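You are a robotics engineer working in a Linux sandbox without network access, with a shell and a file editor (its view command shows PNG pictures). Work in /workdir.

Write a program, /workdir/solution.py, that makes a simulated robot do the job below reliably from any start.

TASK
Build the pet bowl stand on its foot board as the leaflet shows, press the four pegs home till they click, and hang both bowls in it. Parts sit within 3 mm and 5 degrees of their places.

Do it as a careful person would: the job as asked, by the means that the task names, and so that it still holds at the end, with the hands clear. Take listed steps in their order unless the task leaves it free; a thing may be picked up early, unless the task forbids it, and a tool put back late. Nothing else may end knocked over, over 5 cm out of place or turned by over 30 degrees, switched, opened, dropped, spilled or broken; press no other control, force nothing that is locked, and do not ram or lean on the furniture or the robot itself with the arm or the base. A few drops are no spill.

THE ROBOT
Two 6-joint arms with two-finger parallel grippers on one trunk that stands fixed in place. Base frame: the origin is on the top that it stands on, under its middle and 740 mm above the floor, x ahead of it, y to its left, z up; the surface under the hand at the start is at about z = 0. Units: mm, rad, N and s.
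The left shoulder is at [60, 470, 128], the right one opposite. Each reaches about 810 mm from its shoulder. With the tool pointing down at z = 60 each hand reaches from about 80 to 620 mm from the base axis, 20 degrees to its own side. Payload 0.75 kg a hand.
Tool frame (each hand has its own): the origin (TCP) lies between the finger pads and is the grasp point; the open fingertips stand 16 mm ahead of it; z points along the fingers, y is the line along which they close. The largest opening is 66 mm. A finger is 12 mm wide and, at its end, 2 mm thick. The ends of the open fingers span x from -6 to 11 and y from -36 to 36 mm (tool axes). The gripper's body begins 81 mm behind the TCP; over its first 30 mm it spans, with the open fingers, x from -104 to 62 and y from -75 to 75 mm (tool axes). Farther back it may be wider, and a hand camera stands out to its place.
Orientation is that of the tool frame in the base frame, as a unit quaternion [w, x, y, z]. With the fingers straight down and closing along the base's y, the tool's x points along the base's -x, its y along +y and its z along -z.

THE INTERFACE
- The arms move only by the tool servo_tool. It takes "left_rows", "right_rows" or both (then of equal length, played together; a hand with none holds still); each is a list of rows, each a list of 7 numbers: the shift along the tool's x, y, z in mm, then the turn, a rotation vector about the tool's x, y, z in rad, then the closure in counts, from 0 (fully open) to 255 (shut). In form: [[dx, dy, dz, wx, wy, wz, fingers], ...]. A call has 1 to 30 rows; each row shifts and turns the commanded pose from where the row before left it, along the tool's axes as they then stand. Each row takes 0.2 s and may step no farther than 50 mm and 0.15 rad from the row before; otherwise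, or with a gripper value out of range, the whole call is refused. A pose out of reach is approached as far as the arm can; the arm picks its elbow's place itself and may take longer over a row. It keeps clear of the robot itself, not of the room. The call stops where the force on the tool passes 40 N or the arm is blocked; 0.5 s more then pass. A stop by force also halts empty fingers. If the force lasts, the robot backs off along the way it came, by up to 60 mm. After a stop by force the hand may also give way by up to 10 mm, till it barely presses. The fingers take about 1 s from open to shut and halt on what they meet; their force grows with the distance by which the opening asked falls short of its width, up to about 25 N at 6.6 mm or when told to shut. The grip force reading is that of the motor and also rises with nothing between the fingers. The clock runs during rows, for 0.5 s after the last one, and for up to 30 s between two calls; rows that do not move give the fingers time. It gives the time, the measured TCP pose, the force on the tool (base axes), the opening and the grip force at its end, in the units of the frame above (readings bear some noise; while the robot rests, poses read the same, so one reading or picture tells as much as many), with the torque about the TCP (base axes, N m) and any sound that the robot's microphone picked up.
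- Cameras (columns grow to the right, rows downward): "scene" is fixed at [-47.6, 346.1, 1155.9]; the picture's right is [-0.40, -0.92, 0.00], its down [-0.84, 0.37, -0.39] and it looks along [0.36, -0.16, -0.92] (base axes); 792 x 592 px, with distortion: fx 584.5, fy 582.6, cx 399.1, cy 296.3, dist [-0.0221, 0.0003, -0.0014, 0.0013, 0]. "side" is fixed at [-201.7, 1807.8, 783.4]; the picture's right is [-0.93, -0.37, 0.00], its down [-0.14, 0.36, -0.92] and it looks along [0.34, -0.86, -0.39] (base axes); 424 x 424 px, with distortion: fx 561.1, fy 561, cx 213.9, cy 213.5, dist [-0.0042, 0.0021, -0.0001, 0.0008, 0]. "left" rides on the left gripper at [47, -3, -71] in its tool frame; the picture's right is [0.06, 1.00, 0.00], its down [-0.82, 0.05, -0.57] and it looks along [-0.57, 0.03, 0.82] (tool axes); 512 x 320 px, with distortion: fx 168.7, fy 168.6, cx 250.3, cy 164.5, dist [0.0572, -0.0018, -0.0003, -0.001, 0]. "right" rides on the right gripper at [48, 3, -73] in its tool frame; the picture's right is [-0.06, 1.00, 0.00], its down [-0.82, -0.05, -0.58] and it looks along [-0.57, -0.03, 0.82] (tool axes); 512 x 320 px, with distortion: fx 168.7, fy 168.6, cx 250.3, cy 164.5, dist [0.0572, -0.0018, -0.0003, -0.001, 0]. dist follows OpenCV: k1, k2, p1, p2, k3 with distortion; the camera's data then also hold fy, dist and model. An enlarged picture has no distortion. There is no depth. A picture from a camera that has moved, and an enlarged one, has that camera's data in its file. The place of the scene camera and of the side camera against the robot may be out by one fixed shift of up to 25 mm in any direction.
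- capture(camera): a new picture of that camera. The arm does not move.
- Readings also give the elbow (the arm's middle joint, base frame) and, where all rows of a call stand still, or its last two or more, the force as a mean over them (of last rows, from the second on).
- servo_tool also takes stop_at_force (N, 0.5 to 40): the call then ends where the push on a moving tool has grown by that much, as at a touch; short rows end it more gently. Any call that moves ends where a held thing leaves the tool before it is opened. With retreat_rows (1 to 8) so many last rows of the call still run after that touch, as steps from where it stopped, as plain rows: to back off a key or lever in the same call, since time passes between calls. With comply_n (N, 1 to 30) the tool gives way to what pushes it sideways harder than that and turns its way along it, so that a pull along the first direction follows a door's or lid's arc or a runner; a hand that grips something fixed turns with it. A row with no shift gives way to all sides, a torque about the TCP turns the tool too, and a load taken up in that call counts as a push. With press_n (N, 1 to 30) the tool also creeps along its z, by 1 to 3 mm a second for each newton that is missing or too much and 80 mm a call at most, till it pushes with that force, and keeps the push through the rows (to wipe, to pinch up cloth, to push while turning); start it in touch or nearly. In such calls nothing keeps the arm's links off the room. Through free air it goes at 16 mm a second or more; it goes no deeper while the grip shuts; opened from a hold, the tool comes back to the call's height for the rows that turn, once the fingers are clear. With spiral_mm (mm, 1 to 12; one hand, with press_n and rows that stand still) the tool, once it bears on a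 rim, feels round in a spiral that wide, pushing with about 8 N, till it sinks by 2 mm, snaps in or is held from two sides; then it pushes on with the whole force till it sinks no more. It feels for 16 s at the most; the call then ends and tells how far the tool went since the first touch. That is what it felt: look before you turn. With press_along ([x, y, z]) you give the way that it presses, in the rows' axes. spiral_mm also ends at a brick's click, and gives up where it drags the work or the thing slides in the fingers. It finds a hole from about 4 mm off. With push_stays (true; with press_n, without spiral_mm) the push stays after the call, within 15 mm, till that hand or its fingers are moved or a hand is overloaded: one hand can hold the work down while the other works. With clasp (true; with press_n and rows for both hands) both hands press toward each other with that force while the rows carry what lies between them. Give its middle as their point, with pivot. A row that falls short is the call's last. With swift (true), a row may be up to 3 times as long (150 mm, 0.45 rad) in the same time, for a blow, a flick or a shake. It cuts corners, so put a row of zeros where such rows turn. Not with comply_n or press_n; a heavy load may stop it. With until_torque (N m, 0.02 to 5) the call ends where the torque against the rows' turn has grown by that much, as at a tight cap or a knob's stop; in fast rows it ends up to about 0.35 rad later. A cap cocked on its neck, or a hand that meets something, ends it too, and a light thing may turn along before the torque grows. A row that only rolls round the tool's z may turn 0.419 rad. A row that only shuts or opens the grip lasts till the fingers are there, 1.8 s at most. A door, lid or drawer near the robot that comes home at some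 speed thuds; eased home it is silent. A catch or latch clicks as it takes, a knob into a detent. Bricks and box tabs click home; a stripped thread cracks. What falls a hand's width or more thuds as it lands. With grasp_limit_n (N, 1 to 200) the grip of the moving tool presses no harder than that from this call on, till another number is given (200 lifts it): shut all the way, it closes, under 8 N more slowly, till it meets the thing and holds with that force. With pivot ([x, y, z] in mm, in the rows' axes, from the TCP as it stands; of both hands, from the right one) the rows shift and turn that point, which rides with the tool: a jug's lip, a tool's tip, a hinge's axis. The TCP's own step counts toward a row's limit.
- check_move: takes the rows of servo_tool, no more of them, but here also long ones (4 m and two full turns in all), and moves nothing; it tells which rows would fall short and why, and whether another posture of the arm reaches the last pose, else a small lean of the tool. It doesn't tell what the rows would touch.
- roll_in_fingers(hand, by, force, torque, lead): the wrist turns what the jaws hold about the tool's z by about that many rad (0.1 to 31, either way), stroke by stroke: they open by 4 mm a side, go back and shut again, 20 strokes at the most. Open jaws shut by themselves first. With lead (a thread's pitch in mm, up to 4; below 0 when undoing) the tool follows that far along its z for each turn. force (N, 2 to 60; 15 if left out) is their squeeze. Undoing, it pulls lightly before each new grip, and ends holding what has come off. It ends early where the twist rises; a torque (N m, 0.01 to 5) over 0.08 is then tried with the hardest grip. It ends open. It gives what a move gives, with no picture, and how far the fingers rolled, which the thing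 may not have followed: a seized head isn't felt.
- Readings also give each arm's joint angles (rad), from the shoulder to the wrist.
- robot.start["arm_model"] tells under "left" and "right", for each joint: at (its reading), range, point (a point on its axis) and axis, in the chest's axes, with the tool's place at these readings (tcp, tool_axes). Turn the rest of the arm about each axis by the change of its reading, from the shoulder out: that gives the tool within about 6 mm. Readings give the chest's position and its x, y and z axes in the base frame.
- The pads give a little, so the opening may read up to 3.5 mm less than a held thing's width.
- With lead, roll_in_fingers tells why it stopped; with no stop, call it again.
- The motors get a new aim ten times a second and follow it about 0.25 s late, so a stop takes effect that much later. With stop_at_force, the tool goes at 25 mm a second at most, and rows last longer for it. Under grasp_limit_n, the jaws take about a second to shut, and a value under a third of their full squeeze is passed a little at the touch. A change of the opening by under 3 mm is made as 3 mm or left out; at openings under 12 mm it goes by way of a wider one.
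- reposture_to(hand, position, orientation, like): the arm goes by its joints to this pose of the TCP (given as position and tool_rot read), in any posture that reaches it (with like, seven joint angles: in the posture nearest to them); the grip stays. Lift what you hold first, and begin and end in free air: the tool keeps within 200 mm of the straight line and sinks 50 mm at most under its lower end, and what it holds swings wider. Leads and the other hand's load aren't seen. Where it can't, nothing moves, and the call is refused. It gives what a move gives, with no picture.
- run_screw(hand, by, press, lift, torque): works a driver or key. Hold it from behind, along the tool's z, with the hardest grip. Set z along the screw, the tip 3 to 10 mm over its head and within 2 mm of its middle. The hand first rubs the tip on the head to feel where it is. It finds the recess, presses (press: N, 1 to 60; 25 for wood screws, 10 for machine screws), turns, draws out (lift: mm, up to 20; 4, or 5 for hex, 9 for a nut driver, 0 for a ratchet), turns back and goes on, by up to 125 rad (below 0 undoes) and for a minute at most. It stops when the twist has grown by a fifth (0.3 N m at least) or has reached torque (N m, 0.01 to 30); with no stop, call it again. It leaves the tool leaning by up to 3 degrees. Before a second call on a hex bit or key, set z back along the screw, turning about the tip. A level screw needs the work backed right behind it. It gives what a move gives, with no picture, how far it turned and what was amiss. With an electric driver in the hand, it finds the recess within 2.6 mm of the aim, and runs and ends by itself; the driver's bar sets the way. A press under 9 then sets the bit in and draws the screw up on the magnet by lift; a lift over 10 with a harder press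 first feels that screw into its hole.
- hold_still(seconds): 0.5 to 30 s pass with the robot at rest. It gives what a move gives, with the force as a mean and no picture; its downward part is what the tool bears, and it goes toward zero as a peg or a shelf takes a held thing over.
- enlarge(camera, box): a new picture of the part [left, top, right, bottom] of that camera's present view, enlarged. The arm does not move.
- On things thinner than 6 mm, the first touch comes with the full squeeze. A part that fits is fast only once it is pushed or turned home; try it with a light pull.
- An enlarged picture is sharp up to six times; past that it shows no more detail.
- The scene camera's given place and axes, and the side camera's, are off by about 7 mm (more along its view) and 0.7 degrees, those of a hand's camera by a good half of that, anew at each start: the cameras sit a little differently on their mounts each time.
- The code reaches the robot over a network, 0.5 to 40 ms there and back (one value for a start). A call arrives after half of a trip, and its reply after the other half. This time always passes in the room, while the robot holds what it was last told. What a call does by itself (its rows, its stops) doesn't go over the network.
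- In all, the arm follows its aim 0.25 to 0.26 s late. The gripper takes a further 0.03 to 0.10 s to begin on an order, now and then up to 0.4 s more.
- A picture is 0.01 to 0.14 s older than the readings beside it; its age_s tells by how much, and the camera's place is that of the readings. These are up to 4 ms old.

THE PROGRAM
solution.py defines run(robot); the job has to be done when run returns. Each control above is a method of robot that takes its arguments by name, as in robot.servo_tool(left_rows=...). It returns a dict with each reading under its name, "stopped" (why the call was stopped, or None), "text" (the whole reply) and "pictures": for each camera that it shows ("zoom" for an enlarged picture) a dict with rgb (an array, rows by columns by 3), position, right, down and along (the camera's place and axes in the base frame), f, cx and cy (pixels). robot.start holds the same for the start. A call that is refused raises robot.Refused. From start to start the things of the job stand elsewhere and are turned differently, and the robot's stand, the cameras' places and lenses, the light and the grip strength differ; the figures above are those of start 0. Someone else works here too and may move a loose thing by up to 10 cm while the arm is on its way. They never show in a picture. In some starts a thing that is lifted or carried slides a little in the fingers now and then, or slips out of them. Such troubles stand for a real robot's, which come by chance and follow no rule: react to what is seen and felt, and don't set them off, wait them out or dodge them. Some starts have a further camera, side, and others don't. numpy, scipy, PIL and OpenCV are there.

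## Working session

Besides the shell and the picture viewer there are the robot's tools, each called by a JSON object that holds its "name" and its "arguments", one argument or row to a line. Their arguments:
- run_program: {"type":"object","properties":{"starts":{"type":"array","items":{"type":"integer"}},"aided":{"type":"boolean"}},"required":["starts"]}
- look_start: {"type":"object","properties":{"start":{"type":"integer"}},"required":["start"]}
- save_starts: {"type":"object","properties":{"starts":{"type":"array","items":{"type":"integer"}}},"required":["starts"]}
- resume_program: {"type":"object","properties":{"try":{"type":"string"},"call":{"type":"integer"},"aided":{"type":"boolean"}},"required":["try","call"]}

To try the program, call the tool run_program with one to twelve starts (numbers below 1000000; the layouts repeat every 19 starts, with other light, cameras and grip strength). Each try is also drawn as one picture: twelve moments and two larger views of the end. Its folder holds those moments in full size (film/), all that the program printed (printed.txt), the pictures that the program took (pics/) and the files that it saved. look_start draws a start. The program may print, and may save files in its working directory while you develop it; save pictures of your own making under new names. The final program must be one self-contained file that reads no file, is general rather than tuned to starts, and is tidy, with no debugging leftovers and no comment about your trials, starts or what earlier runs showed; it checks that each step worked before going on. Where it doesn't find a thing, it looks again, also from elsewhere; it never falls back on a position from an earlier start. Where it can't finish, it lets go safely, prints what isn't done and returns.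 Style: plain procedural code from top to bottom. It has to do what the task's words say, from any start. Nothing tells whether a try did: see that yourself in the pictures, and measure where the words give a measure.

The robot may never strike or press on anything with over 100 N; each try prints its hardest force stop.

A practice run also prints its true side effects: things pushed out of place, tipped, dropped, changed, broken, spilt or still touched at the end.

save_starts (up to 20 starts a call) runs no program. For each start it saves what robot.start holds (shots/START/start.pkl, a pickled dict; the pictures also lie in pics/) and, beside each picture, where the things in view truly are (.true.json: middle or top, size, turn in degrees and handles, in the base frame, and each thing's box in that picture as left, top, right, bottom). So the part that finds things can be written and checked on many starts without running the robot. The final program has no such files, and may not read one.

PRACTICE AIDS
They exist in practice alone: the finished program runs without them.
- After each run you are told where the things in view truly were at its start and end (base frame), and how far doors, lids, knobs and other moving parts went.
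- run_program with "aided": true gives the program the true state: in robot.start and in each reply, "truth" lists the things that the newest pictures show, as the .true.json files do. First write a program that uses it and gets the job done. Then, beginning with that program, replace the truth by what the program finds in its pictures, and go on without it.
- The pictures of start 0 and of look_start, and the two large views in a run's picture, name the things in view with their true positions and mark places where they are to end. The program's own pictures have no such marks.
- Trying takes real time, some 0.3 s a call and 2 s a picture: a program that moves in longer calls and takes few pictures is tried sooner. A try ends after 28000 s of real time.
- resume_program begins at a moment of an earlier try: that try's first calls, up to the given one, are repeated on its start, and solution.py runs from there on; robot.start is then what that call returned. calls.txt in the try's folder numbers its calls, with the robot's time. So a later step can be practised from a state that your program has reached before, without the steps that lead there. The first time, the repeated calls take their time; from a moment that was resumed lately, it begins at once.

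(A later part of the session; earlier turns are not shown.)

```bash
cd /workdir && sed -n 1,330p src/k_skill.py
```

```text
# ---------------------------------------------------------------- taking hold, passing on and letting go

def in_grip(name, shift, turn):
    """A spread given along and about the axes of the tool that holds a part. What is held by a curved edge rocks as well as swings."""
    rocks = {'top': EX, 'bowl': EX, 'peg': (EX + EZ) / 4}.get(kind_of(name), 0)
    return spread(things[name]['T'], shift, np.maximum(turn, rocks * turn[1]), pose(PINCH))


def sight(camera, name, slack):
    """Takes a close picture of a part, to correct where it and the things around it are."""
    view = take_picture(camera, corners_of(name, 20), 4)
    seen = recheck(view, name, slack)
    if seen and camera in SIDE:
        for other in nearby(camera, 3):
            if other != name:
                observe(view, other, least=0.7)
    return seen, view


def close_in(hand, name, grasp, opening):
    """Brings the open fingers round a part, looking on the way; tells what went wrong, if anything."""
    set_fingers(hand, opening)
    planned = locate(name) @ grasp['T']
    trouble = travel(hand, solve(hand, backed(planned, STANDOFF), None, 0.05))
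    for distance in (22, 0):
        if trouble:
            return trouble
        seen, view = sight(hand, name, spread(locate(name), (12, 12, 2), (2, 2, 8)))
        if seen is None:
            seen, view = sight('scene', name, spread(locate(name), (12, 12, 1), (1, 1, 8)))
        if seen is False:
            return 'not there'
        turned_over = seen and distance and 'twins' in SHAPES[kind_of(name)] and settle_twin(view, name)
        if turned_over or (not things[name]['parent'] and np.divide(gap(planned, locate(name) @ grasp['T']), (12, 12)).max() > 1):
            return 'lies otherwise'
        trouble = slide(hand, backed(locate(name) @ grasp['T'], distance + 2), 0.4 if distance else 0.15)
    if trouble:
        return trouble
    sight(hand, name, doubt(3, 3))
    settle(hand, locate(name) @ grasp['T'], PINCH, (1.5, 1.2, 2.5, 2.5))
    return 'cannot get at it' if np.linalg.norm(shortfall(hand, locate(name) @ grasp['T'], PINCH)[:3]) > 7 else None


def take(hand, name, grasp):
    """Shuts the fingers on a part and lets it ride with the hand; tells if they met it."""
    if abs(grip(hand, 0) - grasp['width'] + 1.5) > 4.5:
        return False
    rehang(name, hand, 0)
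    rolls = grasp.get('rolls', np.eye(4))
    things[name]['T'], square = rolls @ things[name]['T'], rolls @ inv(grasp['T'])
    loosen(name, in_grip(name, (1, 4, 1), (4, 2, 4)))
    expect(name, hand, square, spread(square, (50, 0.4, 50), (0.7, 50, 1.2), pose(PINCH)))
    things[name]['width'] = arms[hand]['width']
    return True


def back_off(hand, distance=STANDOFF):
    """Draws the open hand back along its fingers."""
    for way in (distance, distance / 2):
        trouble = slide(hand, backed(locate(hand), way), 0.3)
        if trouble != 'out of reach':
            return trouble
    return slide(hand, raised(locate(hand), 30), 0.3)


def still_held(hand):
    """Tells if the fingers still hold their part, and marks it lost if not."""
    name = held(hand)
    if arms[hand]['width'] > min(things[name]['width'] - 4, 0.5 * things[name]['width']):
        return True
    rehang(name, None, 0)
    things[name]['lost'] = True
    return False


def see_load(hand):
    """Looks at how a part sits in the fingers, in which it may have slid and swung."""
    name = held(hand)
    loosen(name, in_grip(name, (1.5, 0.1, 1.5), (0.1, 2, 0.3)))
    return sight(hand, name, in_grip(name, (7, 0.3, 7), (1, 12, 1)))[0]


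def pick(step):
    hand, name = step['hand'], step['name']
    withdraw(RESTING, [OTHER[hand]])
    trouble = close_in(hand, name, step['grasp'], step['opening'])
    if not trouble and not take(hand, name, step['grasp']):
        grip(hand, step['opening'])
        loosen(name, spread(locate(name), (5, 5, 0.5), (0.5, 0.5, 8)))
        trouble = 'missed'
    if trouble:
        if gap(locate(hand), locate(name) @ step['grasp']['T'])[0] < 40:
            back_off(hand)
        things[name]['lost'] = trouble == 'not there'
        return trouble
    trouble = slide(hand, raised(locate(hand), 50), 0.3)
    if not still_held(hand):
        return 'slipped out'
    see_load(hand)
    return trouble


def pass_on(step):
    giver, taker, name = step['hand'], OTHER[step['hand']], held(step['hand'])
    trouble = travel(giver, solve(giver, step['at'] @ inv(things[name]['T']), None, 0.03))
    if not still_held(giver):
        return 'slipped out'
    see_load(giver)
    opening = min(66, step['grasp']['width'] + 24)
    trouble = trouble or close_in(taker, name, step['grasp'], opening)
    if not trouble and not take(taker, name, step['grasp']):
        grip(taker, opening)
        trouble = 'missed'
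    if trouble:
        if gap(locate(taker), locate(name) @ step['grasp']['T'])[0] < 40:
            back_off(taker)
        return trouble
    grip(giver, min(66, arms[giver]['width'] + 24))
    back_off(giver)
    withdraw(RESTING, [giver])
    if not still_held(taker):
        return 'slipped out'
    see_load(taker)
    return None


def let_go(hand, opening, parent):
    """Takes the push off a part, opens the fingers and backs off."""
    name, q = held(hand), arms[hand]['q']
    play({hand: [q + lag(hand, q, np.zeros(6))] * 2})
    rehang(name, parent, 0)
    grip(hand, opening)
    back_off(hand)
    return name


def put_down(step):
    hand, name = step['hand'], held(step['hand'])
    withdraw(RESTING, [OTHER[hand]])
    tool_at = lambda height: raised(step['at'], height) @ inv(things[name]['T'])
    trouble = travel(hand, solve(hand, tool_at(45), None, 0.03))
    if not still_held(hand):
        return 'slipped out'
    see_load(hand)
    trouble = trouble or slide(hand, tool_at(4), 0.2)
    if trouble:
        return trouble
    settle(hand, tool_at(3), PINCH, (6, 1.5, 2, 10), 3)
    dip(hand, PINCH, locate(name)[2, 3] - step['at'][2, 3] + 1)
    let_go(hand, step['opening'], None)
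    loosen(name, spread(locate(name), (2, 2, 2), (3, 3, 4)))
    rest = pose(locate(name)[:3, 3] * [1, 1, 0] + step['at'][2, 3] * EZ, step['at'][:3, :3])
    expect(name, None, rest, spread(rest, (1e3, 1e3, 0.3), (0.5, 0.5, 1e3)))
    if sight(hand, name, spread(rest, (10, 10, 1), (1, 1, 15)))[0] is False:
        things[name]['lost'] = True
    return None


def set_aside(hand):
    """Lays what a hand holds on a free piece of the bench, as flat as it can, however it sits in the fingers."""
    name, rng, found = held(hand), np.random.default_rng(0), []
    walls = walls_of(room_bodies([name])[1:] + arm_bodies(OTHER[hand]))
    for x, y, *lean in rng.uniform((150, -380, -1.6, -1.6), (520, 600, 1.6, 1.6), (2500, 4)):
        T = facing((x, y, 0), (*lean, -1), rng.normal(size=3))
        bodies = part_bodies(name, T @ things[name]['T']) + hand_bodies(T, 66)
        T = raised(T, 3 - min(apply(U, s['skin'])[:, 2].min() for s, U in bodies))
        q = solve(hand, T) if over_ground(name, T @ things[name]['T']) else None
        if q is not None:
            found.append(((T @ things[name]['T'])[2, 3] / 8 + strain(q), T, q))
    for _, T, q in sorted(found, key=lambda f: f[0]):
        if room_at(hand, q, walls, 66, load_of(hand)) > 25 and not travel(hand, solve(hand, raised(T, 45), q)):
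            slide(hand, T, 0.2)
            let_go(hand, min(66, arms[hand]['width'] + 28), None)
            things[name]['lost'] = True
            return


# ---------------------------------------------------------------- fitting a part into its seat

def dip(hand, point, distance):
    """Lowers a point of the tool by the shoulder alone, so that the other joints stay stuck where they are."""
    q = arms[hand]['q']
    start = ik(hand, arms[hand]['aim'], q)
    aim = start.copy()
    aim[1] = max(start[1] + 0.002, q[1] - distance / jacobian(hand, joints(hand), point)[2, 1] + lag(hand, q, np.ones(6))[1])
    return play({hand: [start + share * (aim - start) for share in (0.5, 0.8, 1, 1)]})


def bear_down(hand, T, point, force, rows=4):
    """Commands the tool to T and so much farther that, held up there, it pushes straight down with this force."""
    q, start = solve(hand, T, joints(hand), 0.0), ik(hand, arms[hand]['aim'], arms[hand]['q'])
    if q is None:
        return 'out of reach'
    J = jacobian(hand, q, point)
    ways = np.sign(np.linalg.solve(J, [0, 0, -1, 0, 0, 0]) * [0, 1, 1, 0, 1, 0])
    aim = q - arms[hand]['offsets'] + lag(hand, q, ways) - force * J[2] / STIFFNESS / 1000
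    return play({hand: [start + (aim - start) * min(1.0, (k + 1) / rows) for k in range(rows + 1)]})


def push_of(hand):
    return state['reply'][hand + '_contact_force'][2]


def feet_of(kind):
    """The points of a part that have to find their way down."""
    x, _, z = SHAPES[kind]['half']
    level = {'top': CORNERS, 'bowl': [59 * R[:2, 0] for R in SPINS[::2]]}.get(kind, [(3 - x, 0), (x - 3, 0)] if 'rail' in kind else [(0, 0)])
    return np.c_[level, np.full(len(level), -z)]


def misfit(name, index):
    """How far each foot of a part is from where it belongs, along the seat's axes."""
    return np.array([apply(inv(seat_pose(index, foot)) @ locate(name), foot) - foot for foot in feet_of(kind_of(name))])


def proud(name, index):
    return misfit(name, index)[:, 2]


def over_seat(name, index, height, aside=(0, 0), foot=None, rise=0.0):
    """The tool pose that holds a part so high above its seat; or one foot of a rail, with the other end higher by rise."""
    lean = np.eye(4) if foot is None else pose(foot, rot(EY * rise / (2 * foot[0]))) @ pose(-foot)
    return seat_pose(index, foot) @ pose((*aside, height)) @ lean @ inv(things[name]['T'])


def watch(hand, name, index, busy, anew=False):
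    """Takes an empty hand to where its camera sees a seat from the side (anew: another), past the solids of the busy arm; tells if it could."""
    rng, seat, feet, lens = np.random.default_rng(int(state['reply']['t'])), seat_pose(index), feet_of(kind_of(name)), state['lens'][hand]
    walls, blinds = walls_of(room_bodies()), walls_of(room_bodies([name]) + busy)
    points = apply(seat, np.vstack([feet * [share, share, 1] + EZ * (SEATS[index]['depth'] + up) for share in (1, 0.6) for up in (3, 16)]))
    target, mount, found, best = points.mean(0), things[hand + ' camera']['T'], [], None
    for turn, slope, distance, u, v in rng.uniform((-1.9, 0.3, 200, -1.0, -0.6), (1.9, 0.9, 600, 1.0, 0.2), (1500, 5)):
        back = unit(rot(EZ * turn) @ unit((SHOULDER[hand] - target) * [1, 1, 0]) + EZ * slope)
        eye = facing(target + back * distance, -back, rng.normal(size=3)) @ inv(facing((0, 0, 0), (u, v, 1), EY))
        q = solve(hand, eye @ inv(mount), None, 0.15)
        if q is not None:
            endwise = len(feet) == 2 and (back @ seat[:3, 0]) ** 2
            same = anew and back @ unit(locate(hand + ' camera')[:3, 3] - target) > 0.87
            found.append((distance / 300 + 2 * (endwise + same) + 0.3 * u * u + strain(q) + 0.3 * np.abs(q - joints(hand)).max(), q, eye))
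    for cost, q, eye in sorted(found, key=lambda f: f[0]):
        if best is None or cost < best[0]:
            own = walls_of(hand_bodies(eye @ inv(mount), arms[hand]['width'])[:8], 3)
            seen = in_picture(lens, project(dict(lens, T=eye), points), 20) & ~screened(np.concatenate([blinds, own]), points, eye[:3, 3])
            cost += 4 * (1 - seen.mean())
            if seen.mean() > 0.4 and (best is None or cost < best[0]) and room_at(hand, q, walls) > 35 and room_at(hand, q, walls_of(busy), enough=70) >= 70:
                best = cost, q
    return best is not None and not travel(hand, best[1])


def dragged(other, name):
    """Tells if a held rail reaches into another part, which then gives way to it."""
    return things[name]['parent'] in SIDE and 'rail' in kind_of(name) and clearance(part_bodies(name), walls_of(part_bodies(other))) < -1


def see_fit(name, index, cameras):
    """Looks at a part and its seat together, with each camera that faces them.

    Tells if the part was seen, and what share of the looks at the stand found it in its place."""
    mouth = [apply(locate('board'), p) + EZ * (SEATS[index]['depth'] - SHAPES[kind_of(name)]['half'][2]) for _, p in SEATS[index]['mates']]
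    points = np.vstack([corners_of(name, 5)] + [np.array(mouth) + 25 * way * e for way in (1, -1) for e in (EX, EY)])
    mates, verdicts, peg = [state['seated'][m] for m, _ in SEATS[index]['mates']], [], kind_of(name) == 'peg'
    for camera, most in cameras:
        lens, ahead = state['lens'][camera], apply(inv(locate(camera + ' camera')), points)
        if camera in SIDE and (in_picture(lens, pixels(lens, ahead)) & (np.linalg.norm(ahead, axis=1) < 750)).mean() < 0.2:
            continue
        view = take_picture(camera, points, most)
        for other in dict.fromkeys(['board'] + mates + [name] + nearby(camera, 3) * (most == 1)):
            if other in ('board', name) or not dragged(other, name):
                seen = observe(view, other, least=0.75 if peg and other == name else 0.65)
                verdicts.append((other, seen and not (peg and other == name and end_on(apply(inv(locate(name)), view['T'][:3, 3])))))
    stand = [seen for other, seen in verdicts if seen is not None and other in state['seated'].values()]
    return (name, True) in verdicts, np.mean(stand or [1])


def reseat(index):
    """Forgets all about a built-in part but that it is in its seat, with the play that it has there."""
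    seat, name = SEATS[index], state['seated'][index]
    if seat['kind'] == 'leg':
        hang(name, 'board', seat['T'].copy(), spread(seat['T'], (0.35, 0.35, 0.15), (0.7, 0.7, 0.8), seat['T'] @ pose(-45 * EZ)))
    elif seat['kind'] == 'top':
        loosen(name, doubt((0.8, 0.8, 0.1), (0.05, 0.05, 0.3)))
    else:
        turn = np.degrees(1 / np.array(SHAPES[seat['kind']]['half']))
        hang(name, 'board', seat['T'].copy(), doubt((1.2, 1.2, 0.2), (0.2 * turn[1], 0.2 * turn[0], min(turn[0], 1.0))))


def shaken(hand, index, shift):
    """Allows for what a touch may have moved."""
    loosen(hand, WOBBLE)
    loosen('board', spread(locate('board'), (shift, shift, 0), (0, 0, shift / 3)))
    for mate in {m for m, _ in SEATS[index]['mates']} - {0}:
        reseat(mate)


def feel_in(hand, width, force):
    """Presses straight down and feels round for the opening, then takes the push off."""
    row = [0, 0, 0, 0, 0, 0, arms[hand]['closure']]
    note_reply(state['robot'].servo_tool(**{hand + '_rows': [row] * 2}, press_n=force, spiral_mm=width,
                                         press_along=(-locate(hand)[2, :3]).tolist()))
    reset_command(hand)


def see_held(name, index, cameras, slip=0.0, swing=0.0):
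    """Looks at a part held at its seat, allowing for ever more slip and swing in the fingers till it shows; tells if it did."""
    for slip, swing in ((slip, swing), (3, 10), (2, 20)):
        loosen(name, in_grip(name, (slip, slip / 10, slip), (swing / 40, swing, swing / 15)))
        if see_fit(name, index, cameras)[0]:
            return True
    return False


def line_up(hand, name, index, goal, foot):
    """Holds a foot of a part just above where goal() puts it, so that a dip brings it there; tells what went wrong, if anything."""
    length = SHAPES[kind_of(name)]['half'][0]
    within = (0.6, 1.3, min(1.5, np.degrees(1.5 / length)), min(1.5, np.degrees(1.0 / length)))
    for cameras in ([(OTHER[hand], 6), (hand, 1), ('scene', 6)], [(OTHER[hand], 6), (hand, 4)]):
        if not see_held(name, index, cameras) and not (watch(OTHER[hand], name, index, arm_bodies(hand), True) and see_held(name, index, cameras)):
            return 'out of sight'
        q, point = solve(hand, goal(), joints(hand), 0.0), apply(things[name]['T'], foot)
        if q is None or tilt_of(goal()) > 58:
            return 'swung in the fingers'
        q[1] -= 3.5 / max(120, -jacobian(hand, q, point)[2, 1])
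        settle(hand, things[hand + ' base']['T'] @ fk(hand, q) @ things[hand]['T'], point, within)
    return None


def hover(hand, name, index, above, goal, foot, free=False):
    """Takes a held part to the tool pose above, and lines it up from there; tells what went wrong, if anything."""
```

```bash
cd /workdir && sed -n 330,600p src/k_skill.py; cat src/l_run.py
```

```text
    """Takes a held part to the tool pose above, and lines it up from there; tells what went wrong, if anything."""
    trouble = 'swung in the fingers' if tilt_of(above) > 58 else slide(hand, above, 0.15, free=free)
    return trouble or line_up(hand, name, index, goal, foot) if still_held(hand) else 'slipped out'


def held_up(hand, name, index):
    """After a move down, tells which feet have been held up, so that they swung in the fingers: all, if the part is out of sight."""
    before = proud(name, index)
    if not see_held(name, index, [(OTHER[hand], 6), (hand, 1)], 0.7, 4):
        return np.ones(len(before), bool)
    swing = proud(name, index) - before
    return swing - swing.mean() > 1.5


def feet_out(hand, name, index):
    """After a move down, tells which feet have not gone in, and if one is stuck."""
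    stuck = held_up(hand, name, index)
    return proud(name, index) > SEATS[index]['depth'] - np.where(stuck, 6, 2.6), stuck.any()


def lower(hand, name, index, height):
    """Lets a part down in its seat, step by step, till it is at a height or sinks no more; tells which feet are out."""
    stalls, out = 0, np.zeros(len(proud(name, index)), bool)
    while stalls < 3 and not out.any() and proud(name, index).mean() > height + 1.0:
        before = proud(name, index).mean()
        if slide(hand, over_seat(name, index, max(height - 1 - stalls, before - 9)), 0.1, free=False):
            break
        pushes = push_of(hand) > 12
        out, stuck = feet_out(hand, name, index)
        stalls += (proud(name, index).mean() > before - 1) + 2 * pushes + 3 * stuck
    return out


def insert(hand, name, index):
    """From above its seat, lines a leg or a peg up and lowers it in; tells what went wrong, if anything."""
    kind, depth, height = kind_of(name), SEATS[index]['depth'], LET_GO_ABOVE.get(kind_of(name), 0)
    foot = feet_of(kind)[0]
    for attempt in range(8):
        aside = (rot(EZ * (2.4 * attempt + len(state['mishaps']))) @ EX)[:2] * 0.6 * np.sqrt(max(0, attempt - 1))
        goal = lambda height=depth: over_seat(name, index, height, aside)
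        trouble = hover(hand, name, index, goal(depth + 6), goal, foot, not attempt)
        if trouble:
            return trouble
        point = apply(things[name]['T'], foot)
        for _ in range(2):
            if proud(name, index)[0] > depth - 2.8:
                dip(hand, point, proud(name, index)[0] - depth + 4.5)
        if feet_out(hand, name, index)[0].any() and kind == 'leg':
            feel_in(hand, 5, 6)
            if not still_held(hand):
                return 'slipped out'
            shaken(hand, index, 2)
            see_load(hand)
            see_fit(name, index, [(OTHER[hand], 6), (hand, 1), ('scene', 6)])
        if proud(name, index)[0] < depth - 2.6:
            lower(hand, name, index, height)
            if proud(name, index)[0] < (depth - 9 if kind == 'peg' else 5):
                return None
        shaken(hand, index, 0.5)
    return 'does not go in'


def insert_rail(hand, name, index):
    """Puts a rail into its two slots aslant, one end after the other, each with its shoulder held clear.

    A dip lowers the end farther from the arm's shoulder more, so that end waits higher and goes in last."""
    depth, feet = SEATS[index]['depth'], feet_of(kind_of(name))
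    out, misses, tenon = np.ones(2, bool), [0, 0], 5 if kind_of(name) == 'cross rail' else 7
    for _ in range(10):
        levers = np.maximum(120, [-jacobian(hand, joints(hand), apply(things[name]['T'], foot))[2, 1] for foot in feet])
        out |= levers > 1.5 * levers[out].min()
        end = levers.argmin() if out.all() else out.argmax()
        ratio = levers[1 - end] / levers[end]
        rise = 3.5 + 5.5 * ratio if out.all() else -max(9, 4 + 4.8 * ratio)
        clear = tenon * (0.4 + 0.2 * (misses[end] > 2) if out.all() else 0.24)
        aside = -np.sign(feet[end, 0]) * clear, (0, 0.6, -0.6, 1.4, -1.4, 0, 2.3, -2.3)[misses[end] % 8]
        goal = lambda height=depth: over_seat(name, index, height, aside, feet[end], rise)
        trouble = hover(hand, name, index, goal(depth + 4), goal, feet[end])
        if trouble:
            return trouble
        for _ in range(2):
            if proud(name, index)[end] > depth - 3.5 and push_of(hand) < 10:
                dip(hand, apply(things[name]['T'], feet[end]), proud(name, index)[end] - depth + 5)
        out = feet_out(hand, name, index)[0]
        misses[end] += out[end]
        if not out.any():
            out = lower(hand, name, index, 2)
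            if not out.any():
                return None
        if out[end]:
            shaken(hand, index, 0.3)
            loosen(name, doubt((2.5, 0, 0), 0))
    return 'does not go in'


def lay_on(hand, name, index):
    """Lines the top or a bowl up just above where it is to rest, and lets it down."""
    height, feet = LET_GO_ABOVE.get(kind_of(name), 0), feet_of(kind_of(name))
    for attempt in range(3):
        goal = lambda up=0.5: over_seat(name, index, height + up)
        trouble = hover(hand, name, index, goal(6), goal, feet.mean(0), not attempt)
        if trouble:
            return trouble
        if proud(name, index).min() > height + 1:
            dip(hand, apply(things[name]['T'], feet.mean(0)), proud(name, index).min() - height - 0.3)
        if (np.abs(misfit(name, index)[:, :2]) < 3 * CENTRED[kind_of(name)]).all():
            break
    return None


def pressing_pose(hand, target):
    """The best posture, with its cost, in which a hand's shut fingertips stand on a point; they lean only as far as the reach needs."""
    out, walls, found = unit((target - SHOULDER[hand]) * [1, 1, 0]), walls_of(room_bodies()), []
    for lean, roll in itertools.product((0, 8, 16, 24, 31, 38), range(0, 360, 45)):
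        T = facing(target, out * np.tan(np.radians(lean)) - EZ, np.cross(EZ, out)) @ turned(EZ, roll)
        tip = FINGERTIP - EX * np.clip(30 * T[2, 0], -3.5, 3.5)
        low, high = (solve(hand, raised(T @ pose(-tip), up)) for up in (0, 40))
        if low is not None and high is not None:
            found.append(((lean / 25) ** 2 + strain(high) + 0.1 * np.abs(high - joints(hand)).max(), hand, T @ pose(-tip), tip))
    clear = (f for f in sorted(found, key=lambda f: f[0]) if room_at(hand, solve(hand, raised(f[2], 8)), walls, 0) > 4)
    return next(clear, (np.inf, None, None, None))


def poise(hand, name, index, aimed):
    """Brings the shut fingertips of the better placed hand above a point: that hand, its pose on the point and its tip, or None."""
    _, hand, T, tip = min((pressing_pose(h, aimed) for h in SIDE), key=lambda option: option[0] + 0.4 * (option[1] != hand))
    if hand and room_at(hand, solve(hand, T), walls_of(arm_bodies(OTHER[hand])), 0, enough=70) < 70:
        withdraw(RESTING, [OTHER[hand]])
    if not hand or travel(hand, solve(hand, raised(T, 40))):
        return None
    see_fit(name, index, [(hand, 1)])
    grip(hand, 0)
    return hand, T, tip


def lift_off(hand):
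    slide(hand, raised(locate(hand), 45), 0.2, free=False)
    grip(hand, 66)
    return hand


def press(hand, name, index):
    """Presses straight down on the highest foot of a part with shut fingertips, harder each time, till it is home; tells which hand did it."""
    kind, end = kind_of(name), proud(name, index).argmax()
    x, y, z = feet_of(kind)[end]
    point = np.array((10, -10, -z) if kind == 'leg' else (x - 20 * np.sign(x) * ('rail' in kind), y, -z))
    aimed = apply(locate(name), point)
    ready = poise(hand, name, index, aimed)
    if not ready:
        return hand
    hand, T, tip = ready
    goal = lambda height: pose(apply(locate(name), point) - aimed + EZ * height) @ T
    if not slide(hand, goal(6), 0.15):
        see_fit(name, index, [(hand, 1)])
        settle(hand, goal(3), tip, (1.0, 1.5, 3, 10))
        for force in () if dip(hand, tip, 4) else PUSHES[kind]:
            if bear_down(hand, goal(-proud(name, index)[end]), tip, force) or state['clicks']:
                break
    return lift_off(hand)


def needed_push(name, index):
    """The level push that the top or a bowl needs most: which feet it is to move, and how far along the seat's axes."""
    modes = [(slice(0, 4), EX), (slice(0, 2), EY), (slice(2, 4), EY)] if name == 'top' else [(slice(None), EX + EY)]
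    return max(((feet, -misfit(name, index)[feet].mean(0) * axes) for feet, axes in modes), key=lambda mode: np.linalg.norm(mode[1]))


def centre(hand, name, index):
    """Nudges the top or a bowl toward its place with shut fingertips, from inside its round, looking after each nudge; tells which hand did it."""
    kind, (feet, push) = kind_of(name), needed_push(name, index)
    along = unit(push)
    middle, radius, slope = ((70 * np.sign(feet_of(kind)[feet, 0].mean() + along[0]), 0, 7), 56.5, 0) if kind == 'top' else (20.5 * EZ, 53.3, 0.2)
    wall = [middle + (radius + slope * z) * rot(EZ * a) @ along + EZ * z for a in np.arange(-0.5, 0.5, 0.015) for z in range(-13, 1)]
    way, short = unit(seat_pose(index)[:3, :3] @ along * [1, 1, 0]), lambda: -misfit(name, index)[feet].mean(0) @ along
    ready = poise(hand, name, index, apply(locate(name), middle + 35 * along))
    if not ready:
        return hand
    hand, T, tip = ready
    goal = lambda reach: pose(reach * way - 8 * EZ) @ T
    fingers = walls_of(hand_bodies(goal(0), 0)[:8])
    touch = lambda: next((s for s in np.arange(-20, 40, 0.2) if heights(fingers, apply(locate(name), wall) - s * way).max(1).min() < 0), 0)
    if not slide(hand, raised(goal(touch() - 7), 16)) and not slide(hand, goal(touch() - 7), 0.15):
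        see_fit(name, index, [(hand, 1)])
        reach = touch() + short() - 2
        for _ in range(8):
            settle(hand, goal(reach), tip, (0.5, 2.5, 3, 10), 3)
            loosen(name, doubt((0.8, 0.8, 0), (0, 0, 0.25)))
            if not see_fit(name, index, [(hand, 1), ('scene', 6)])[0] or short() < 0.45 * CENTRED[kind]:
                break
            reach += min(short(), 1.3)
        slide(hand, goal(reach - 8), 0.15)
    return lift_off(hand)


def inspect(hand, name, index):
    """With the hand off it, finds how a part has come to rest in its seat; tells if it showed there."""
    half, depth, high = np.array(SHAPES[kind_of(name)]['half'][1::-1]), SEATS[index]['depth'], max(0, proud(name, index).mean())
    shaken(hand, index, 0.7)
    likely = (2, 2, 4) if kind_of(name) == 'bowl' else (1 + (name == 'top'), 0.7 * high, 1 + 0.6 * high)
    for play, height, fall in (likely, (likely[0] + 2, depth / 2, 2 + depth / 3)):
        if depth:
            hang(name, 'board', inv(locate('board')) @ raised(seat_pose(index), height), 0)
        loosen(name, doubt((play, play, fall), np.minimum(np.degrees(np.r_[fall / half, play / half[1]]), (1.5 * play, 5 * play, 2 * play))))
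        seen = see_fit(name, index, [(OTHER[hand], 6), (hand, 1), ('scene', 6)])[0]
        cov = relative(name, 'board')[2]
        if (not seen or np.sqrt(cov[2, 2] + cov[4, 4] * half[1] ** 2) > 0.9) and watch(hand, name, index, arm_bodies(OTHER[hand])):
            seen |= see_fit(name, index, [(hand, 1), (hand, 6)])[0]
        if seen:
            return True
    return False


def astray(name, index):
    """Tells if a part lies beside its seat or on it, has sunk past it or is turned the wrong way."""
    kind, high = kind_of(name), proud(name, index)
    if 'twins' in SHAPES[kind] and any(settle_twin(take_picture(c, corners_of(name, 5), 4), name) for c in ('scene', *SIDE)):
        return True
    off = np.abs(misfit(name, index)[:, :2]).max(0) - 0.2 * high.max()
    return (off > LEEWAY[kind]).any() or high.max() > max(SEATS[index]['depth'] - 3, 4) or high.min() < -4


def make_sure(hand, name, index):
    """Checks a part that has been let go in its seat, and presses or nudges it home; tells what is wrong, if anything."""
    kind = kind_of(name)
    for attempt in range(7 if kind in CENTRED else 4):
        if not inspect(hand, name, index):
            things[name]['lost'] = True
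            return 'not in its seat'
        if astray(name, index):
            return 'beside its seat'
        if kind == 'peg' or (kind in PUSHES and proud(name, index).max() > 1.5 + (kind == 'bowl')):
            hand = press(hand, name, index)
            if kind == 'peg' and state['clicks']:
                return None
        elif kind in CENTRED and np.linalg.norm(needed_push(name, index)[1]) > CENTRED[kind] * (1 + 0.1 * attempt):
            hand = centre(hand, name, index)
        else:
            return None
    return 'does not go home'


def place(step):
    hand, index, name = step['hand'], step['seat'], held(step['hand'])
    kind, depth = kind_of(name), SEATS[index]['depth']
    state['clicks'] = 0
    turn_frame(name, step['turn'])
    withdraw(RESTING, [OTHER[hand]])
    trouble = travel(hand, solve(hand, over_seat(name, index, depth + 30), None, 0.03))
    if not still_held(hand):
        return 'slipped out'
    if trouble:
        return trouble
    see_load(hand)
    low = solve(hand, over_seat(name, index, depth / 2), joints(hand), 0.0)
    watch(OTHER[hand], name, index, arm_bodies(hand, low) + arm_bodies(hand))
    if see_fit(name, index, [(hand, 1), ('scene', 6), (OTHER[hand], 1)])[1] < 0.3 and step['blame'] not in state['mishaps']:
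        return 'the stand is not where it was'
    trouble = (insert_rail if 'rail' in kind else insert if kind in ('leg', 'peg') else lay_on)(hand, name, index)
    if trouble:
        if held(hand):
            slide(hand, raised(locate(hand), depth + 25 - proud(name, index).min()), 0.15, free=False)
            shaken(hand, index, 1)
        return trouble
    let_go(hand, step['opening'], 'board')
    trouble = make_sure(hand, name, index)
    if trouble:
        rehang(name, None, 0)
    else:
        state['seated'][index] = name
        reseat(index)
    return trouble


# ---------------------------------------------------------------- the job

STEPS = {'pick': pick, 'pass': pass_on, 'put down': put_down, 'place': place}


def gather_anywhere(view, kinds):
    """Enters missing parts that lie on the bench, on the board or on the top."""
    for base, kind in itertools.product([None] + [name for name in parts('board', 'top') if not things[name]['lost']], kinds):
        if not base or SHAPES[kind]['material'] not in ('board', SHAPES[base]['material']):
            gather(view, [kind], base)


def look_for(kinds):
    """Searches till no part of these kinds is missing: from above with the arms out of the way, then with the hands' cameras."""
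    for posture in (PARKED, RESTING):
        gather_anywhere(survey(posture), kinds)
        if not any(map(missing, kinds)):
            return
    for hand in SIDE:
        tried, middle = [], np.array([330, -250.0 * SIDE[hand], 0])
        for target in [locate(name)[:3, 3] for name in parts('board')] * 3 + [middle + (x, y, 0) for x in (-130, 130) for y in (-170, 170)]:
            q = viewpoint(hand, target, 300, tried) if any(map(missing, kinds)) else None
            if not travel(hand, q):
                tried.append(q)
                view = take_picture(hand, target + np.array(list(itertools.product((-150, 150), (-150, 150), [0]))), 3, 1.2)
                for name in nearby(hand, 3):
                    observe(view, name, least=0.7)
                gather_anywhere(view, kinds)
        withdraw(RESTING, [hand])


def kind_due():
    return next((seat['kind'] for index, seat in enumerate(SEATS) if index not in state['seated']), None)


def next_step():
    """Plans for the part in hand, else for one that the stand would hem in, else for those whose turn it is."""
    in_hand = [held(hand) for hand in SIDE if held(hand)]
    early = [name for name in loose_parts('long rail', 'end rail', 'cross rail', 'peg', 'bowl')
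             if not in_hand and len(state['seated']) == 1 and things[name]['handled'] < 2 and hemmed_in(name)]
    for names in [in_hand] if in_hand else [[name] for name in early] + [loose_parts(kind_due())]:
        for squeeze in (0, 3, 6) if names else ():
            step = plan(names, squeeze)
            if step:
                return step
    return None


def free_hands():
    for hand in SIDE:
        if held(hand):
            set_aside(hand)


def carry_out(step):
    """Does a step. After a mishap, that way is shunned, and what may have moved is looked at again."""
    name = step.get('name') or held(step['hand'])
    trouble = STEPS[step['do']](step)
    things[name]['handled'] += step['do'] in ('pass', 'put down')
    if trouble:
        state['mishaps'][step['blame']] = shunned(*step['blame']) + (0.05 if trouble == 'lies otherwise' else 0.5)
    if things[name]['lost']:
        look_for([kind_of(name)])
    elif trouble and step['do'] == 'place':
        survey()


def build():
    """Fills the seats in the leaflet's order, planning each step afresh from what is known."""
    searches = 0
    while kind_due() and sum(state['mishaps'].values()) < 15 and searches < 3:
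        step = next_step()
        searches = 0 if step else searches + 1
        if step:
            carry_out(step)
        else:
            free_hands()
            look_for([kind_due()])


def run(robot):
    begin(robot)
    try:
        look_for([kind for kind in SHAPES if kind != 'holder'])
        note_ground()
        if not missing('board') and all(calibrate(hand) or calibrate(hand) for hand in SIDE):
            build()
    except robot.Refused as refusal:
        print('The robot refused a call:', refusal)
    free_hands()
    withdraw(RESTING)
    left = [seat['kind'] for index, seat in enumerate(SEATS) if index not in state['seated']]
    print('Not built in: ' + ', '.join(left) if left else 'The stand is built and both bowls hang in it.')
```

```bash
cd /workdir && cat tmp/m.py tmp/pk.py tmp/pegs.py tmp/lg.sh; cat tmp/dev.py
```

```text
def main(robot):
    if robot.start['t'] < 1: return job(robot)
    resume(robot, '032'); state['mishaps'].clear(); DEV['cap'] = 2
    DEV['until'] = {'leg': 'long rail', 'top': 'bowl', 'peg': 'bowl'}.get(kind_due())
    if DEV['n'] == 1080:
        things[state['seated'].pop(12)]['lost'] = True; look_for(['peg'])
    build(); withdraw(RESTING)
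exec(open('tmp/meas.py').read())
import pickle,copy
def picmap(run):
    """call number -> picture path"""
    calls=pickle.load(open('runs/%s/calls.pkl'%run,'rb')); fs=sorted(glob.glob('runs/%s/pics/*.json'%run),key=lambda f:int(f.split('/')[-1].split('_')[0]))
    J=[(f,json.load(open(f))) for f in fs]; out={}; j=0
    for n,(k,kw,r) in enumerate(calls,1):
        if k in('capture','enlarge'):
            p=list(r['pictures'].values())[0]
            for i in range(j,len(J)):
                d=J[i][1]
                if abs(d['f']-p['f'])<.2 and abs(d['cx']-p['cx'])<.2 and np.abs(np.array(d['position'])-p['position']).max()<.11: out[n]=(J[i][0][:-5]+'.png',kw['camera']); j=i+1; break
    return out
def getview(run,n,M={}):
    if run not in M: M[run]=picmap(run),pickle.load(open(sorted(glob.glob('runs/%s/ck_*.pkl'%run))[0],'rb'))[0]['lens']
    f,cam=M[run][0][n]
    return dict(as_view(pic(f)),grey=M[run][1][cam]['grey'],frame=cam+' camera',raw=pic(f)['rgb'])
def ck(run,n):
    s,t,a,_=pickle.load(open('runs/%s/ck_%d.pkl'%(run,n),'rb'))
    for d,e in ((state,s),(things,t),(arms,a)): d.clear(); d.update(e)
def tw(T):
    x=untwist(T); return np.r_[x[:3],np.degrees(x[3:])]
np.set_printoptions(suppress=True,precision=2,linewidth=180)
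exec(open('tmp/pk.py').read())
import sys
out=[]
for run in sorted(r[5:] for r in glob.glob('runs/032_*')):
    O=[o for o in pickle.load(open(f'runs/{run}/obs.pkl','rb')) if 'peg' in o['name'] and o['n']>100 and 'scene' not in o['frame']]
    for o in O:
        v=getview(run,o['n']); v.update(T=o['V'],backdrop=o['backdrop']); sh=SHAPES['peg']
        P,N,*_=edges_in_view(v,sh,o['T'],o['walls']); prior=2*o['C']+doubt(.4,.2)
        U,post,share=fit_shape(v,sh,o['T'],prior,o['walls'],np.sqrt(np.mean(unsureness(P,N,prior)**2)))
        out.append((run,o['n'],o['name'],o['share'],share,U,o['U']))
pickle.dump(out,open('tmp/pegs_%s.pkl'%sys.argv[1],'wb'))
a=np.array([o[3:5] for o in out]); print(len(a),np.percentile(a,[5,10,25,50],axis=0).T,(a<.65).mean(0))
#!/bin/bash
# tmp/lg.sh run [from to [more]]
awk -v a=${2:-0} -v b=${3:-99999} '$1>=a && $1<=b' runs/$1/dbg.txt | grep -E "STEP|REPLY|dip|bear|feel|turned|lined| out |letgo|inspect|press|-> [a-z]|NO PLAN|LOST|Error|survey|${4:-XXX}" | sed -e "s/np.float64//; s/'//g; s/  */ /g" | cut -c1-150
for n in ('survey','look_for','calibrate','travel','settle_twin','close_in','take','slide','watch','insert','insert_rail','lay_on','pick','pass_on','put_down','place','grip','make_sure','set_aside','centre','astray','enter','hover','see_held'): traced(n)
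def where(hand=None):
    n=DEV.get('name'); i=DEV.get('seat')
    if n is None or i is None: return ''
    return (str(misfit(n,i)[::3 if 'bowl' in n else 1].round(1).tolist()).replace(',',''),tw(inv(seat_pose(i))@locate(n))[3:])+(('F',state['reply'][hand+'_contact_force']) if hand else ())
_settle,_dip,_bear,_feel,_slide,_lu,_lg,_fo,_ins,_press,_plan=settle,dip,bear_down,feel_in,slide,line_up,let_go,feet_out,inspect,press,plan
def settle(hand,T,point,within,*a):
    n=DEV['n']; m0=shortfall(hand,T,point); r=_settle(hand,T,point,within,*a); m=shortfall(hand,T,point)
    log('  settle',r,DEV['n']-n,np.r_[m0[:3],np.degrees(m0[3:])],'->',np.r_[m[:3],np.degrees(m[3:])]); return r
def dip(hand,point,d):
    r=_dip(hand,point,d); log('  dip %.1f'%d,r or '',*where(hand)); return r
def bear_down(hand,T,point,f,*a):
    r=_bear(hand,T,point,f,*a); log('  bear',f,r,'short',shortfall(hand,T,point)[:3],'tilt %.0f'%tilt_of(T),'F',state['reply'][hand+'_contact_force']); return r
def feel_in(hand,*a):
    t=state['reply']['t']; r=_feel(hand,*a); log('  feel',*a,r,'%.1f s'%(state['reply']['t']-t),*where(hand)); return r
def slide(hand,*a,**k):
    r=_slide(hand,*a,**k)
    if k.get('free') is False and held(hand): log('  slid',r or '',*where(hand))
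    return r
def line_up(hand,*a):
    r=_lu(hand,*a); log('  lined',a[-1][0].round(),'tilt %.0f'%tilt_of(locate(hand)),*where()); return r
def let_go(hand,*a):
    log('  letgo',*where(hand)); return _lg(hand,*a)
def feet_out(hand,*a):
    r=_fo(hand,*a); log('  out',r[0].astype(int),int(r[1]),*where()); return r
def inspect(hand,name,index):
    r=_ins(hand,name,index); log('  inspect',r,*where(),'sd',sd(relative(name,'board')[2])); return r
def press(hand,name,index):
    r=_press(hand,name,index); log('  pressed',r); return r
class Enough(Exception): pass
_next=next_step
def next_step():
    checkpoint('plan'); kind=kind_due()
    if sum(state['mishaps'].values())>DEV.get('cap',3) or kind==DEV.get('until'): raise Enough
    t=time.process_time(); step=_next()
    if step is None: log('NO PLAN',kind); print('no plan',kind); return
    log('STEP',*[v for k,v in step.items() if k in ('do','hand','name','seat','chain','opening')],'%.1f'%step['cost'],'cpu %.0f'%(time.process_time()-t)); DEV['seat']=step.get('seat'); DEV['name']=held(step['hand'])
    return step
def stepper(k,f):
    def g(step):
        r=f(step)
        if k=='place' and not r: log('SEATED')
        if r and r!='lies otherwise': print(step.get('name') or DEV['name'],k,r[:40])
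        return r
    return g
STEPS={k:stepper(k,f) for k,f in {'pick':pick,'pass':pass_on,'put down':put_down,'place':place}.items()}
def resume(robot,*runs):
    import glob
    best=[]
    for f in [f for run in runs for f in glob.glob('/workdir/runs/%s*/ck_*.pkl'%run)]:
        r=pickle.load(open(f,'rb'))[0]['reply']; dt=robot.start['t']-r['t']
        if -0.2<dt<60: best.append((0.02*dt+sum(np.abs(np.subtract(r[h+'_position'],robot.start.get(h+'_position',r[h+'_position']))).max() for h in SIDE),f))
    f=min(best)[1]; print('resume',f[14:]); restore(robot,f)
    if 'ground' not in state:
        restore(robot,min(glob.glob(os.path.dirname(f)+'/ck_*.pkl'),key=lambda f:int(f.split('_')[-1][:-4]))); note_ground(); g=state['ground']; restore(robot,f); state['ground']=g
```

```bash
cd /workdir && cat src/h_move.py
```

```text
# ---------------------------------------------------------------- moving joints that stick

STIFFNESS = np.array([43., 265, 227, 10.4, 37, 10.4])
LAG_MEAN = np.array([[0, 0, 2.5, 0], [0, -20, 9, 6], [-2.5, 0, 7.5, 0], [0, 0, 2.5, 0], [0, 0, 3, 0], [0, 0, 2.5, 0]]) * 1e-3
LAG_SPREAD = np.array([[2, 0, 2, 0], [6, 6, 4, 4], [4, 3, 3, 2], [3, 0, 2, 0], [3, 0, 2, 0], [3, 0, 2, 0]]) * 1e-3
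LAG_DRIFT = np.array([1, 3, 2.5, 2, 2.5, 1.5]) * 1e-3
RESTING = np.array([-0.5, -0.7, 2.05, 0, 1.6, 0])
PARKED = np.array([-1.75, 0.3, 0.78, 0, 1.7, 0])


def lag_terms(q, ways):
    """A joint trails its command by a sag and, the way it moves, by friction; both grow with the reach."""
    fore = FORE * np.sin(q[1] + q[2])
    reach = np.array([0, (UPPER * np.sin(q[1] + CRANK) + fore) / 400, fore / 300, 0, 0, 0])
    return np.column_stack([np.ones(6), reach, ways, ways * reach])


def lag(hand, q, ways):
    return (lag_terms(q, ways) * arms[hand]['lag']).sum(1)


def learn_lag(hand, aim, ways, travel):
    arm = arms[hand]
    terms, miss = lag_terms(arm['q'], ways), aim - arm['q'] - lag(hand, arm['q'], ways)
    for j, (h, P) in enumerate(zip(terms, arm['lag cov'])):
        P[0, 0] += LAG_DRIFT[j] ** 2 * min(1.0, 0.03 + travel / 150)
        if ways[j]:
            gain = P @ h / (h @ P @ h + 2e-3 ** 2)
            arm['lag'][j] += gain * np.clip(miss[j], -0.012, 0.012)
            P -= np.outer(gain, h @ P)


def note_reply(reply):
    state['reply'] = reply
    state['clicks'] += any(sound in str(reply.get('heard')) for sound in ('snap', 'click'))
    for hand, arm in arms.items():
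        note_joints(hand, read_joints(reply, hand))
        arm['width'] = reply[hand + '_gripper_width']


def play(aims, **options):
    """Commands each hand through its list of joint angles; tells why the call stopped, if it did."""
    poses = {hand: [arms[hand]['aim']] + [fk(hand, q) for q in qs] for hand, qs in aims.items()}
    rows = {hand: [] for hand in aims}
    for i in range(max(map(len, aims.values()))):
        ends = {hand: (P[min(i, len(P) - 1)], P[min(i + 1, len(P) - 1)]) for hand, P in poses.items()}
        n = 1 + int(max(np.max(np.divide(gap(A, B), (49, 8.4))) for A, B in ends.values()))
        for hand, (A, B) in ends.items():
            for k in range(n):
                step = untwist(inv(blend(A, B, k / n)) @ blend(A, B, (k + 1) / n))
                rows[hand].append([float(v) for v in step] + [arms[hand]['closure']])
    for first in range(0, max(map(len, rows.values())), 30):
        reply = state['robot'].servo_tool(**{hand + '_rows': r[first:first + 30] for hand, r in rows.items()}, **options)
        note_reply(reply)
        if reply['stopped'] or any('out of reach' in key for key in reply):
            for hand in aims:
                arms[hand].update(aim=read_pose(reply, hand), adrift=True)
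            return reply['stopped'] or 'fell short'
    for hand, P in poses.items():
        arms[hand]['aim'] = P[-1]
    return None


def reset_command(hand):
    """In free air, makes the arm's commanded pose known again."""
    arm = arms[hand]
    q = arm['q'] + lag(hand, arm['q'], np.zeros(6))
    T = fk(hand, q)
    x, y, z, w = Rotation.from_matrix(T[:3, :3]).as_quat()
    try:
        note_reply(state['robot'].reposture_to(hand=hand, position=T[:3, 3].tolist(), orientation=[float(v) for v in (w, x, y, z)],
                                               like=np.insert(q, 2, 0).tolist()))
        arm.update(aim=T, adrift=False)
    except state['robot'].Refused:
        arm['lag cov'][:, 0, 0] += 0.01 ** 2


def paced(hand, path, pace):
    """Commands for a path of true joint angles, eased in and out, and the way each joint ends up moving."""
    path = np.array([joints(hand)] + list(path)) - arms[hand]['offsets']
    poses = [fk(hand, q) for q in path]
    along = np.r_[0, np.cumsum([np.max(np.divide(gap(A, B), (46, 7.8))) + 1e-9 for A, B in zip(poses, poses[1:])])]
    n = int(np.ceil(along[-1] / pace + 1.2))
    speed = np.minimum(1, np.minimum((np.arange(n) + 1) / 1.7, (n - np.arange(n)) / 2.7))
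    qs = np.column_stack([np.interp(np.r_[0, np.cumsum(speed)] / speed.sum(), along / along[-1], column) for column in path.T])
    ways = np.sign(np.diff(qs, axis=0)) * (np.abs(np.diff(qs, axis=0)) > 3e-4)
    aims = [q + lag(hand, q, way) for q, way in zip(qs[1:], ways)]
    return aims + aims[-1:], ways[-1] * (np.abs(qs[-1] - qs[max(0, n - 3)]) > 0.008)


def follow(paths, pace=1.0, free=True, **options):
    """Moves each hand along its path; only in free air does this teach the lags."""
    plans = {hand: paced(hand, path, pace) for hand, path in paths.items()}
    before = {hand: locate(hand) for hand in paths}
    stopped = play({hand: aims for hand, (aims, _) in plans.items()}, **options)
    for hand, (aims, ways) in plans.items():
        if free and not stopped:
            learn_lag(hand, aims[-1], ways, gap(before[hand], locate(hand))[0])
    return stopped


def flange_goal(hand, T):
    return inv(things[hand + ' base']['T']) @ T @ inv(things[hand]['T'])


def solve(hand, T, near=None, margin=0.12):
    """True joint angles for a tool pose, well within the limits and away from the singular postures."""
    q = ik(hand, flange_goal(hand, T), near)
    if q is None or (q < Q_MIN + margin).any() or (q > Q_MAX - margin).any() or q[2] < 0.3 + 1.5 * margin or q[4] < 2.5 * margin:
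        return None
    return q


def straight(hand, q, A, B, margin=0.12):
    """The joint path that takes the tool in a line from A, where the arm is at q, to B."""
    path, n = [], 1 + int(np.max(np.divide(gap(A, B), (15, 5))))
    for i in range(n):
        last, q = q, solve(hand, blend(A, B, (i + 1) / n), q, margin)
        if q is None or np.abs(q - last).max() > 0.4:
            return None
        path.append(q)
    return path


def slide(hand, T, pace=0.5, **options):
    """Moves the tool in a line to T; tells what went wrong, if anything."""
    path = straight(hand, joints(hand), locate(hand), T, 0.03)
    return follow({hand: path}, pace, **options) if path else 'out of reach'


def shortfall(hand, T, point):
    now = locate(hand)
    return np.r_[apply(T, point) - apply(now, point), rotvec(T @ inv(now))]


def settle(hand, T, point, within, tries=5):
    """Nudges the joints till a point of the tool is where T puts it, to within (level mm, height mm, tilt and turn in degrees)."""
    arm, boost = arms[hand], np.zeros(6)
    limit = np.r_[within[0], within[0], within[1], np.radians([within[2], within[2], within[3]])]
    for attempt in range(tries + 1):
        miss = shortfall(hand, T, point)
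        good = np.abs(miss) < limit
        if good.all() or attempt == tries:
            return good.all()
        J, q = jacobian(hand, joints(hand), point), arm['q']
        step = np.zeros(6)
        if not good[3:].all():
            step = np.linalg.solve(J, miss)
            step[3:] *= np.abs(step[3:]) > 0.5 * limit[3:].min()
        if good[2]:
            miss[2] = 0
        step[:3] = np.linalg.solve(J[:3, :3], miss[:3] - J[:3, 3:] @ step[3:])
        step[:3] *= np.abs(step[:3]) * np.linalg.norm(J[:3, :3] / limit[:3, None], axis=0) > 0.4
        step *= min(1.0, 0.06 / np.abs(step).max(initial=1e-9))
        ways = np.sign(step)
        aim = q + step + lag(hand, q, ways) + ways * np.maximum(boost * ways, 0)
        if play({hand: [aim, aim]}):
            return False
        moved = (arm['q'] - q) * ways > 0.001
        boost = np.where(moved, 0, ways * (np.maximum(boost * ways, 0) + 0.0015))
        learn_lag(hand, aim, ways * moved, 0)


def set_fingers(hand, width):
    arms[hand]['closure'] = int(np.clip(round((66 - width) / 0.2588), 0, 255))


def grip(hand, width):
    """Opens or shuts the fingers with the arm at rest, and tells the opening they come to."""
    set_fingers(hand, width)
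    note_reply(state['robot'].servo_tool(**{hand + '_rows': [[0, 0, 0, 0, 0, 0, arms[hand]['closure']]]}))
    return arms[hand]['width']


# ---------------------------------------------------------------- finding a free way

def load_of(hand):
    return (held(hand), things[held(hand)]['T']) if held(hand) else None


def obstacles(hand, skip=()):
    return walls_of(room_bodies([held(hand), *skip]) + arm_bodies(OTHER[hand]))


def off_pedestal(hand, q, width, enough=40.0):
    """How far a hand is, by the robot's own readings, from the space round its pedestal that the robot keeps it out of."""
    T = pose(-SHOULDER[hand]) @ fk(hand, q - arms[hand]['offsets'])
    return enough if np.linalg.norm(T[:2, 3]) > 320 else clearance(hand_bodies(T, width), walls_of(KEEP_OUT), enough)


def room_at(hand, q, walls, width=None, load=None, enough=40.0):
    """The clearance of an arm at q; its upper arm, which starts at its own pedestal, is left out."""
    width = arms[hand]['width'] if width is None else width
    room = clearance([b for b in arm_bodies(hand, q, width, load) if b[0] is not UPPER_ARM], walls, enough)
    return min(room, 10 + off_pedestal(hand, q, width, enough))


def route(hand, goal, start=None, skip=()):
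    """A joint path to the goal that keeps clear of everything: the direct one, or one arched over it."""
    start = joints(hand) if start is None else start
    walls, load = obstacles(hand, skip), load_of(hand)
    width = max(arms[hand]['width'], 0 if load else 66 - 0.2588 * arms[hand]['closure'])
    ends = [room_at(hand, q, walls, width, load) for q in (start, goal)]
    tips = [fk(hand, q)[:3, 3] for q in (start, goal)]
    n = 8 + int(np.abs((goal - start) * [500, 500, 400, 200, 200, 120]).max() / 20)
    s, rng = np.linspace(0, 1, n + 1)[1:, None], np.random.default_rng(1)
    arch = np.minimum(1, np.minimum(s, 1 - s) / 0.3)
    arch = arch * (2 - arch)
    bulges = [np.array([0, -a, -b, 0, 0, 0]) for a, b in ((0, 0), (0.08, 0.05), (0.16, 0.1), (0.3, 0.1), (0.3, -0.15), (0.45, 0.2), (0.6, -0.1))]
    bulges += list(rng.normal([0, -0.35, 0, 0, 0, 0], [0.3, 0.25, 0.3, 0.3, 0.3, 0.3], (40, 6)))
    for wanted in (25, 12):
        for i, bulge in enumerate(bulges):
            share = s if i == 0 else s * s * (3 - 2 * s)
            path = start + share * (goal - start) + arch * bulge
            if (path < Q_MIN + 0.08).any() or (path > Q_MAX - 0.08).any() or path[:, 2].min() < 0.35 or path[:, 4].min() < min(0.25, start[4]):
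                continue
            for q in path[rng.permutation(n)]:
                tip = fk(hand, q)[:3, 3]
                need = min([wanted] + [end - 2 + 0.15 * np.linalg.norm(tip - p) for end, p in zip(ends, tips)])
                if room_at(hand, q, walls, width, load, need + 1) < need:
                    break
            else:
                return list(path)
    return None


def travel(hand, goal, skip=()):
    """Takes an arm through free air to true joint angles; tells what went wrong, if anything."""
    if goal is None:
        return 'out of reach'
    if arms[hand]['adrift'] and room_at(hand, joints(hand), obstacles(hand), None, load_of(hand)) > 15:
        reset_command(hand)
    if np.abs(goal - joints(hand)).max() < 0.02:
        return None
    path = route(hand, goal, skip=skip)
    return follow({hand: path}) if path else 'no free way'


def withdraw(posture, hands=tuple(SIDE)):
    """Takes the arms, together if that is safe, to a posture out of the way."""
    hands = [hand for hand in hands if np.abs(posture - joints(hand)).max() > 0.15]
    paths = {hand: route(hand, posture) for hand in hands if not arms[hand]['adrift']}
    if len(paths) == 2 and all(paths.values()) and all(min(SIDE[h] * -fk(h, q)[1, 3] for q in paths[h]) > 120 for h in SIDE):
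        follow(paths)
    for hand in hands + hands[:1]:
        if np.abs(posture - joints(hand)).max() > 0.15:
            travel(hand, posture)
```

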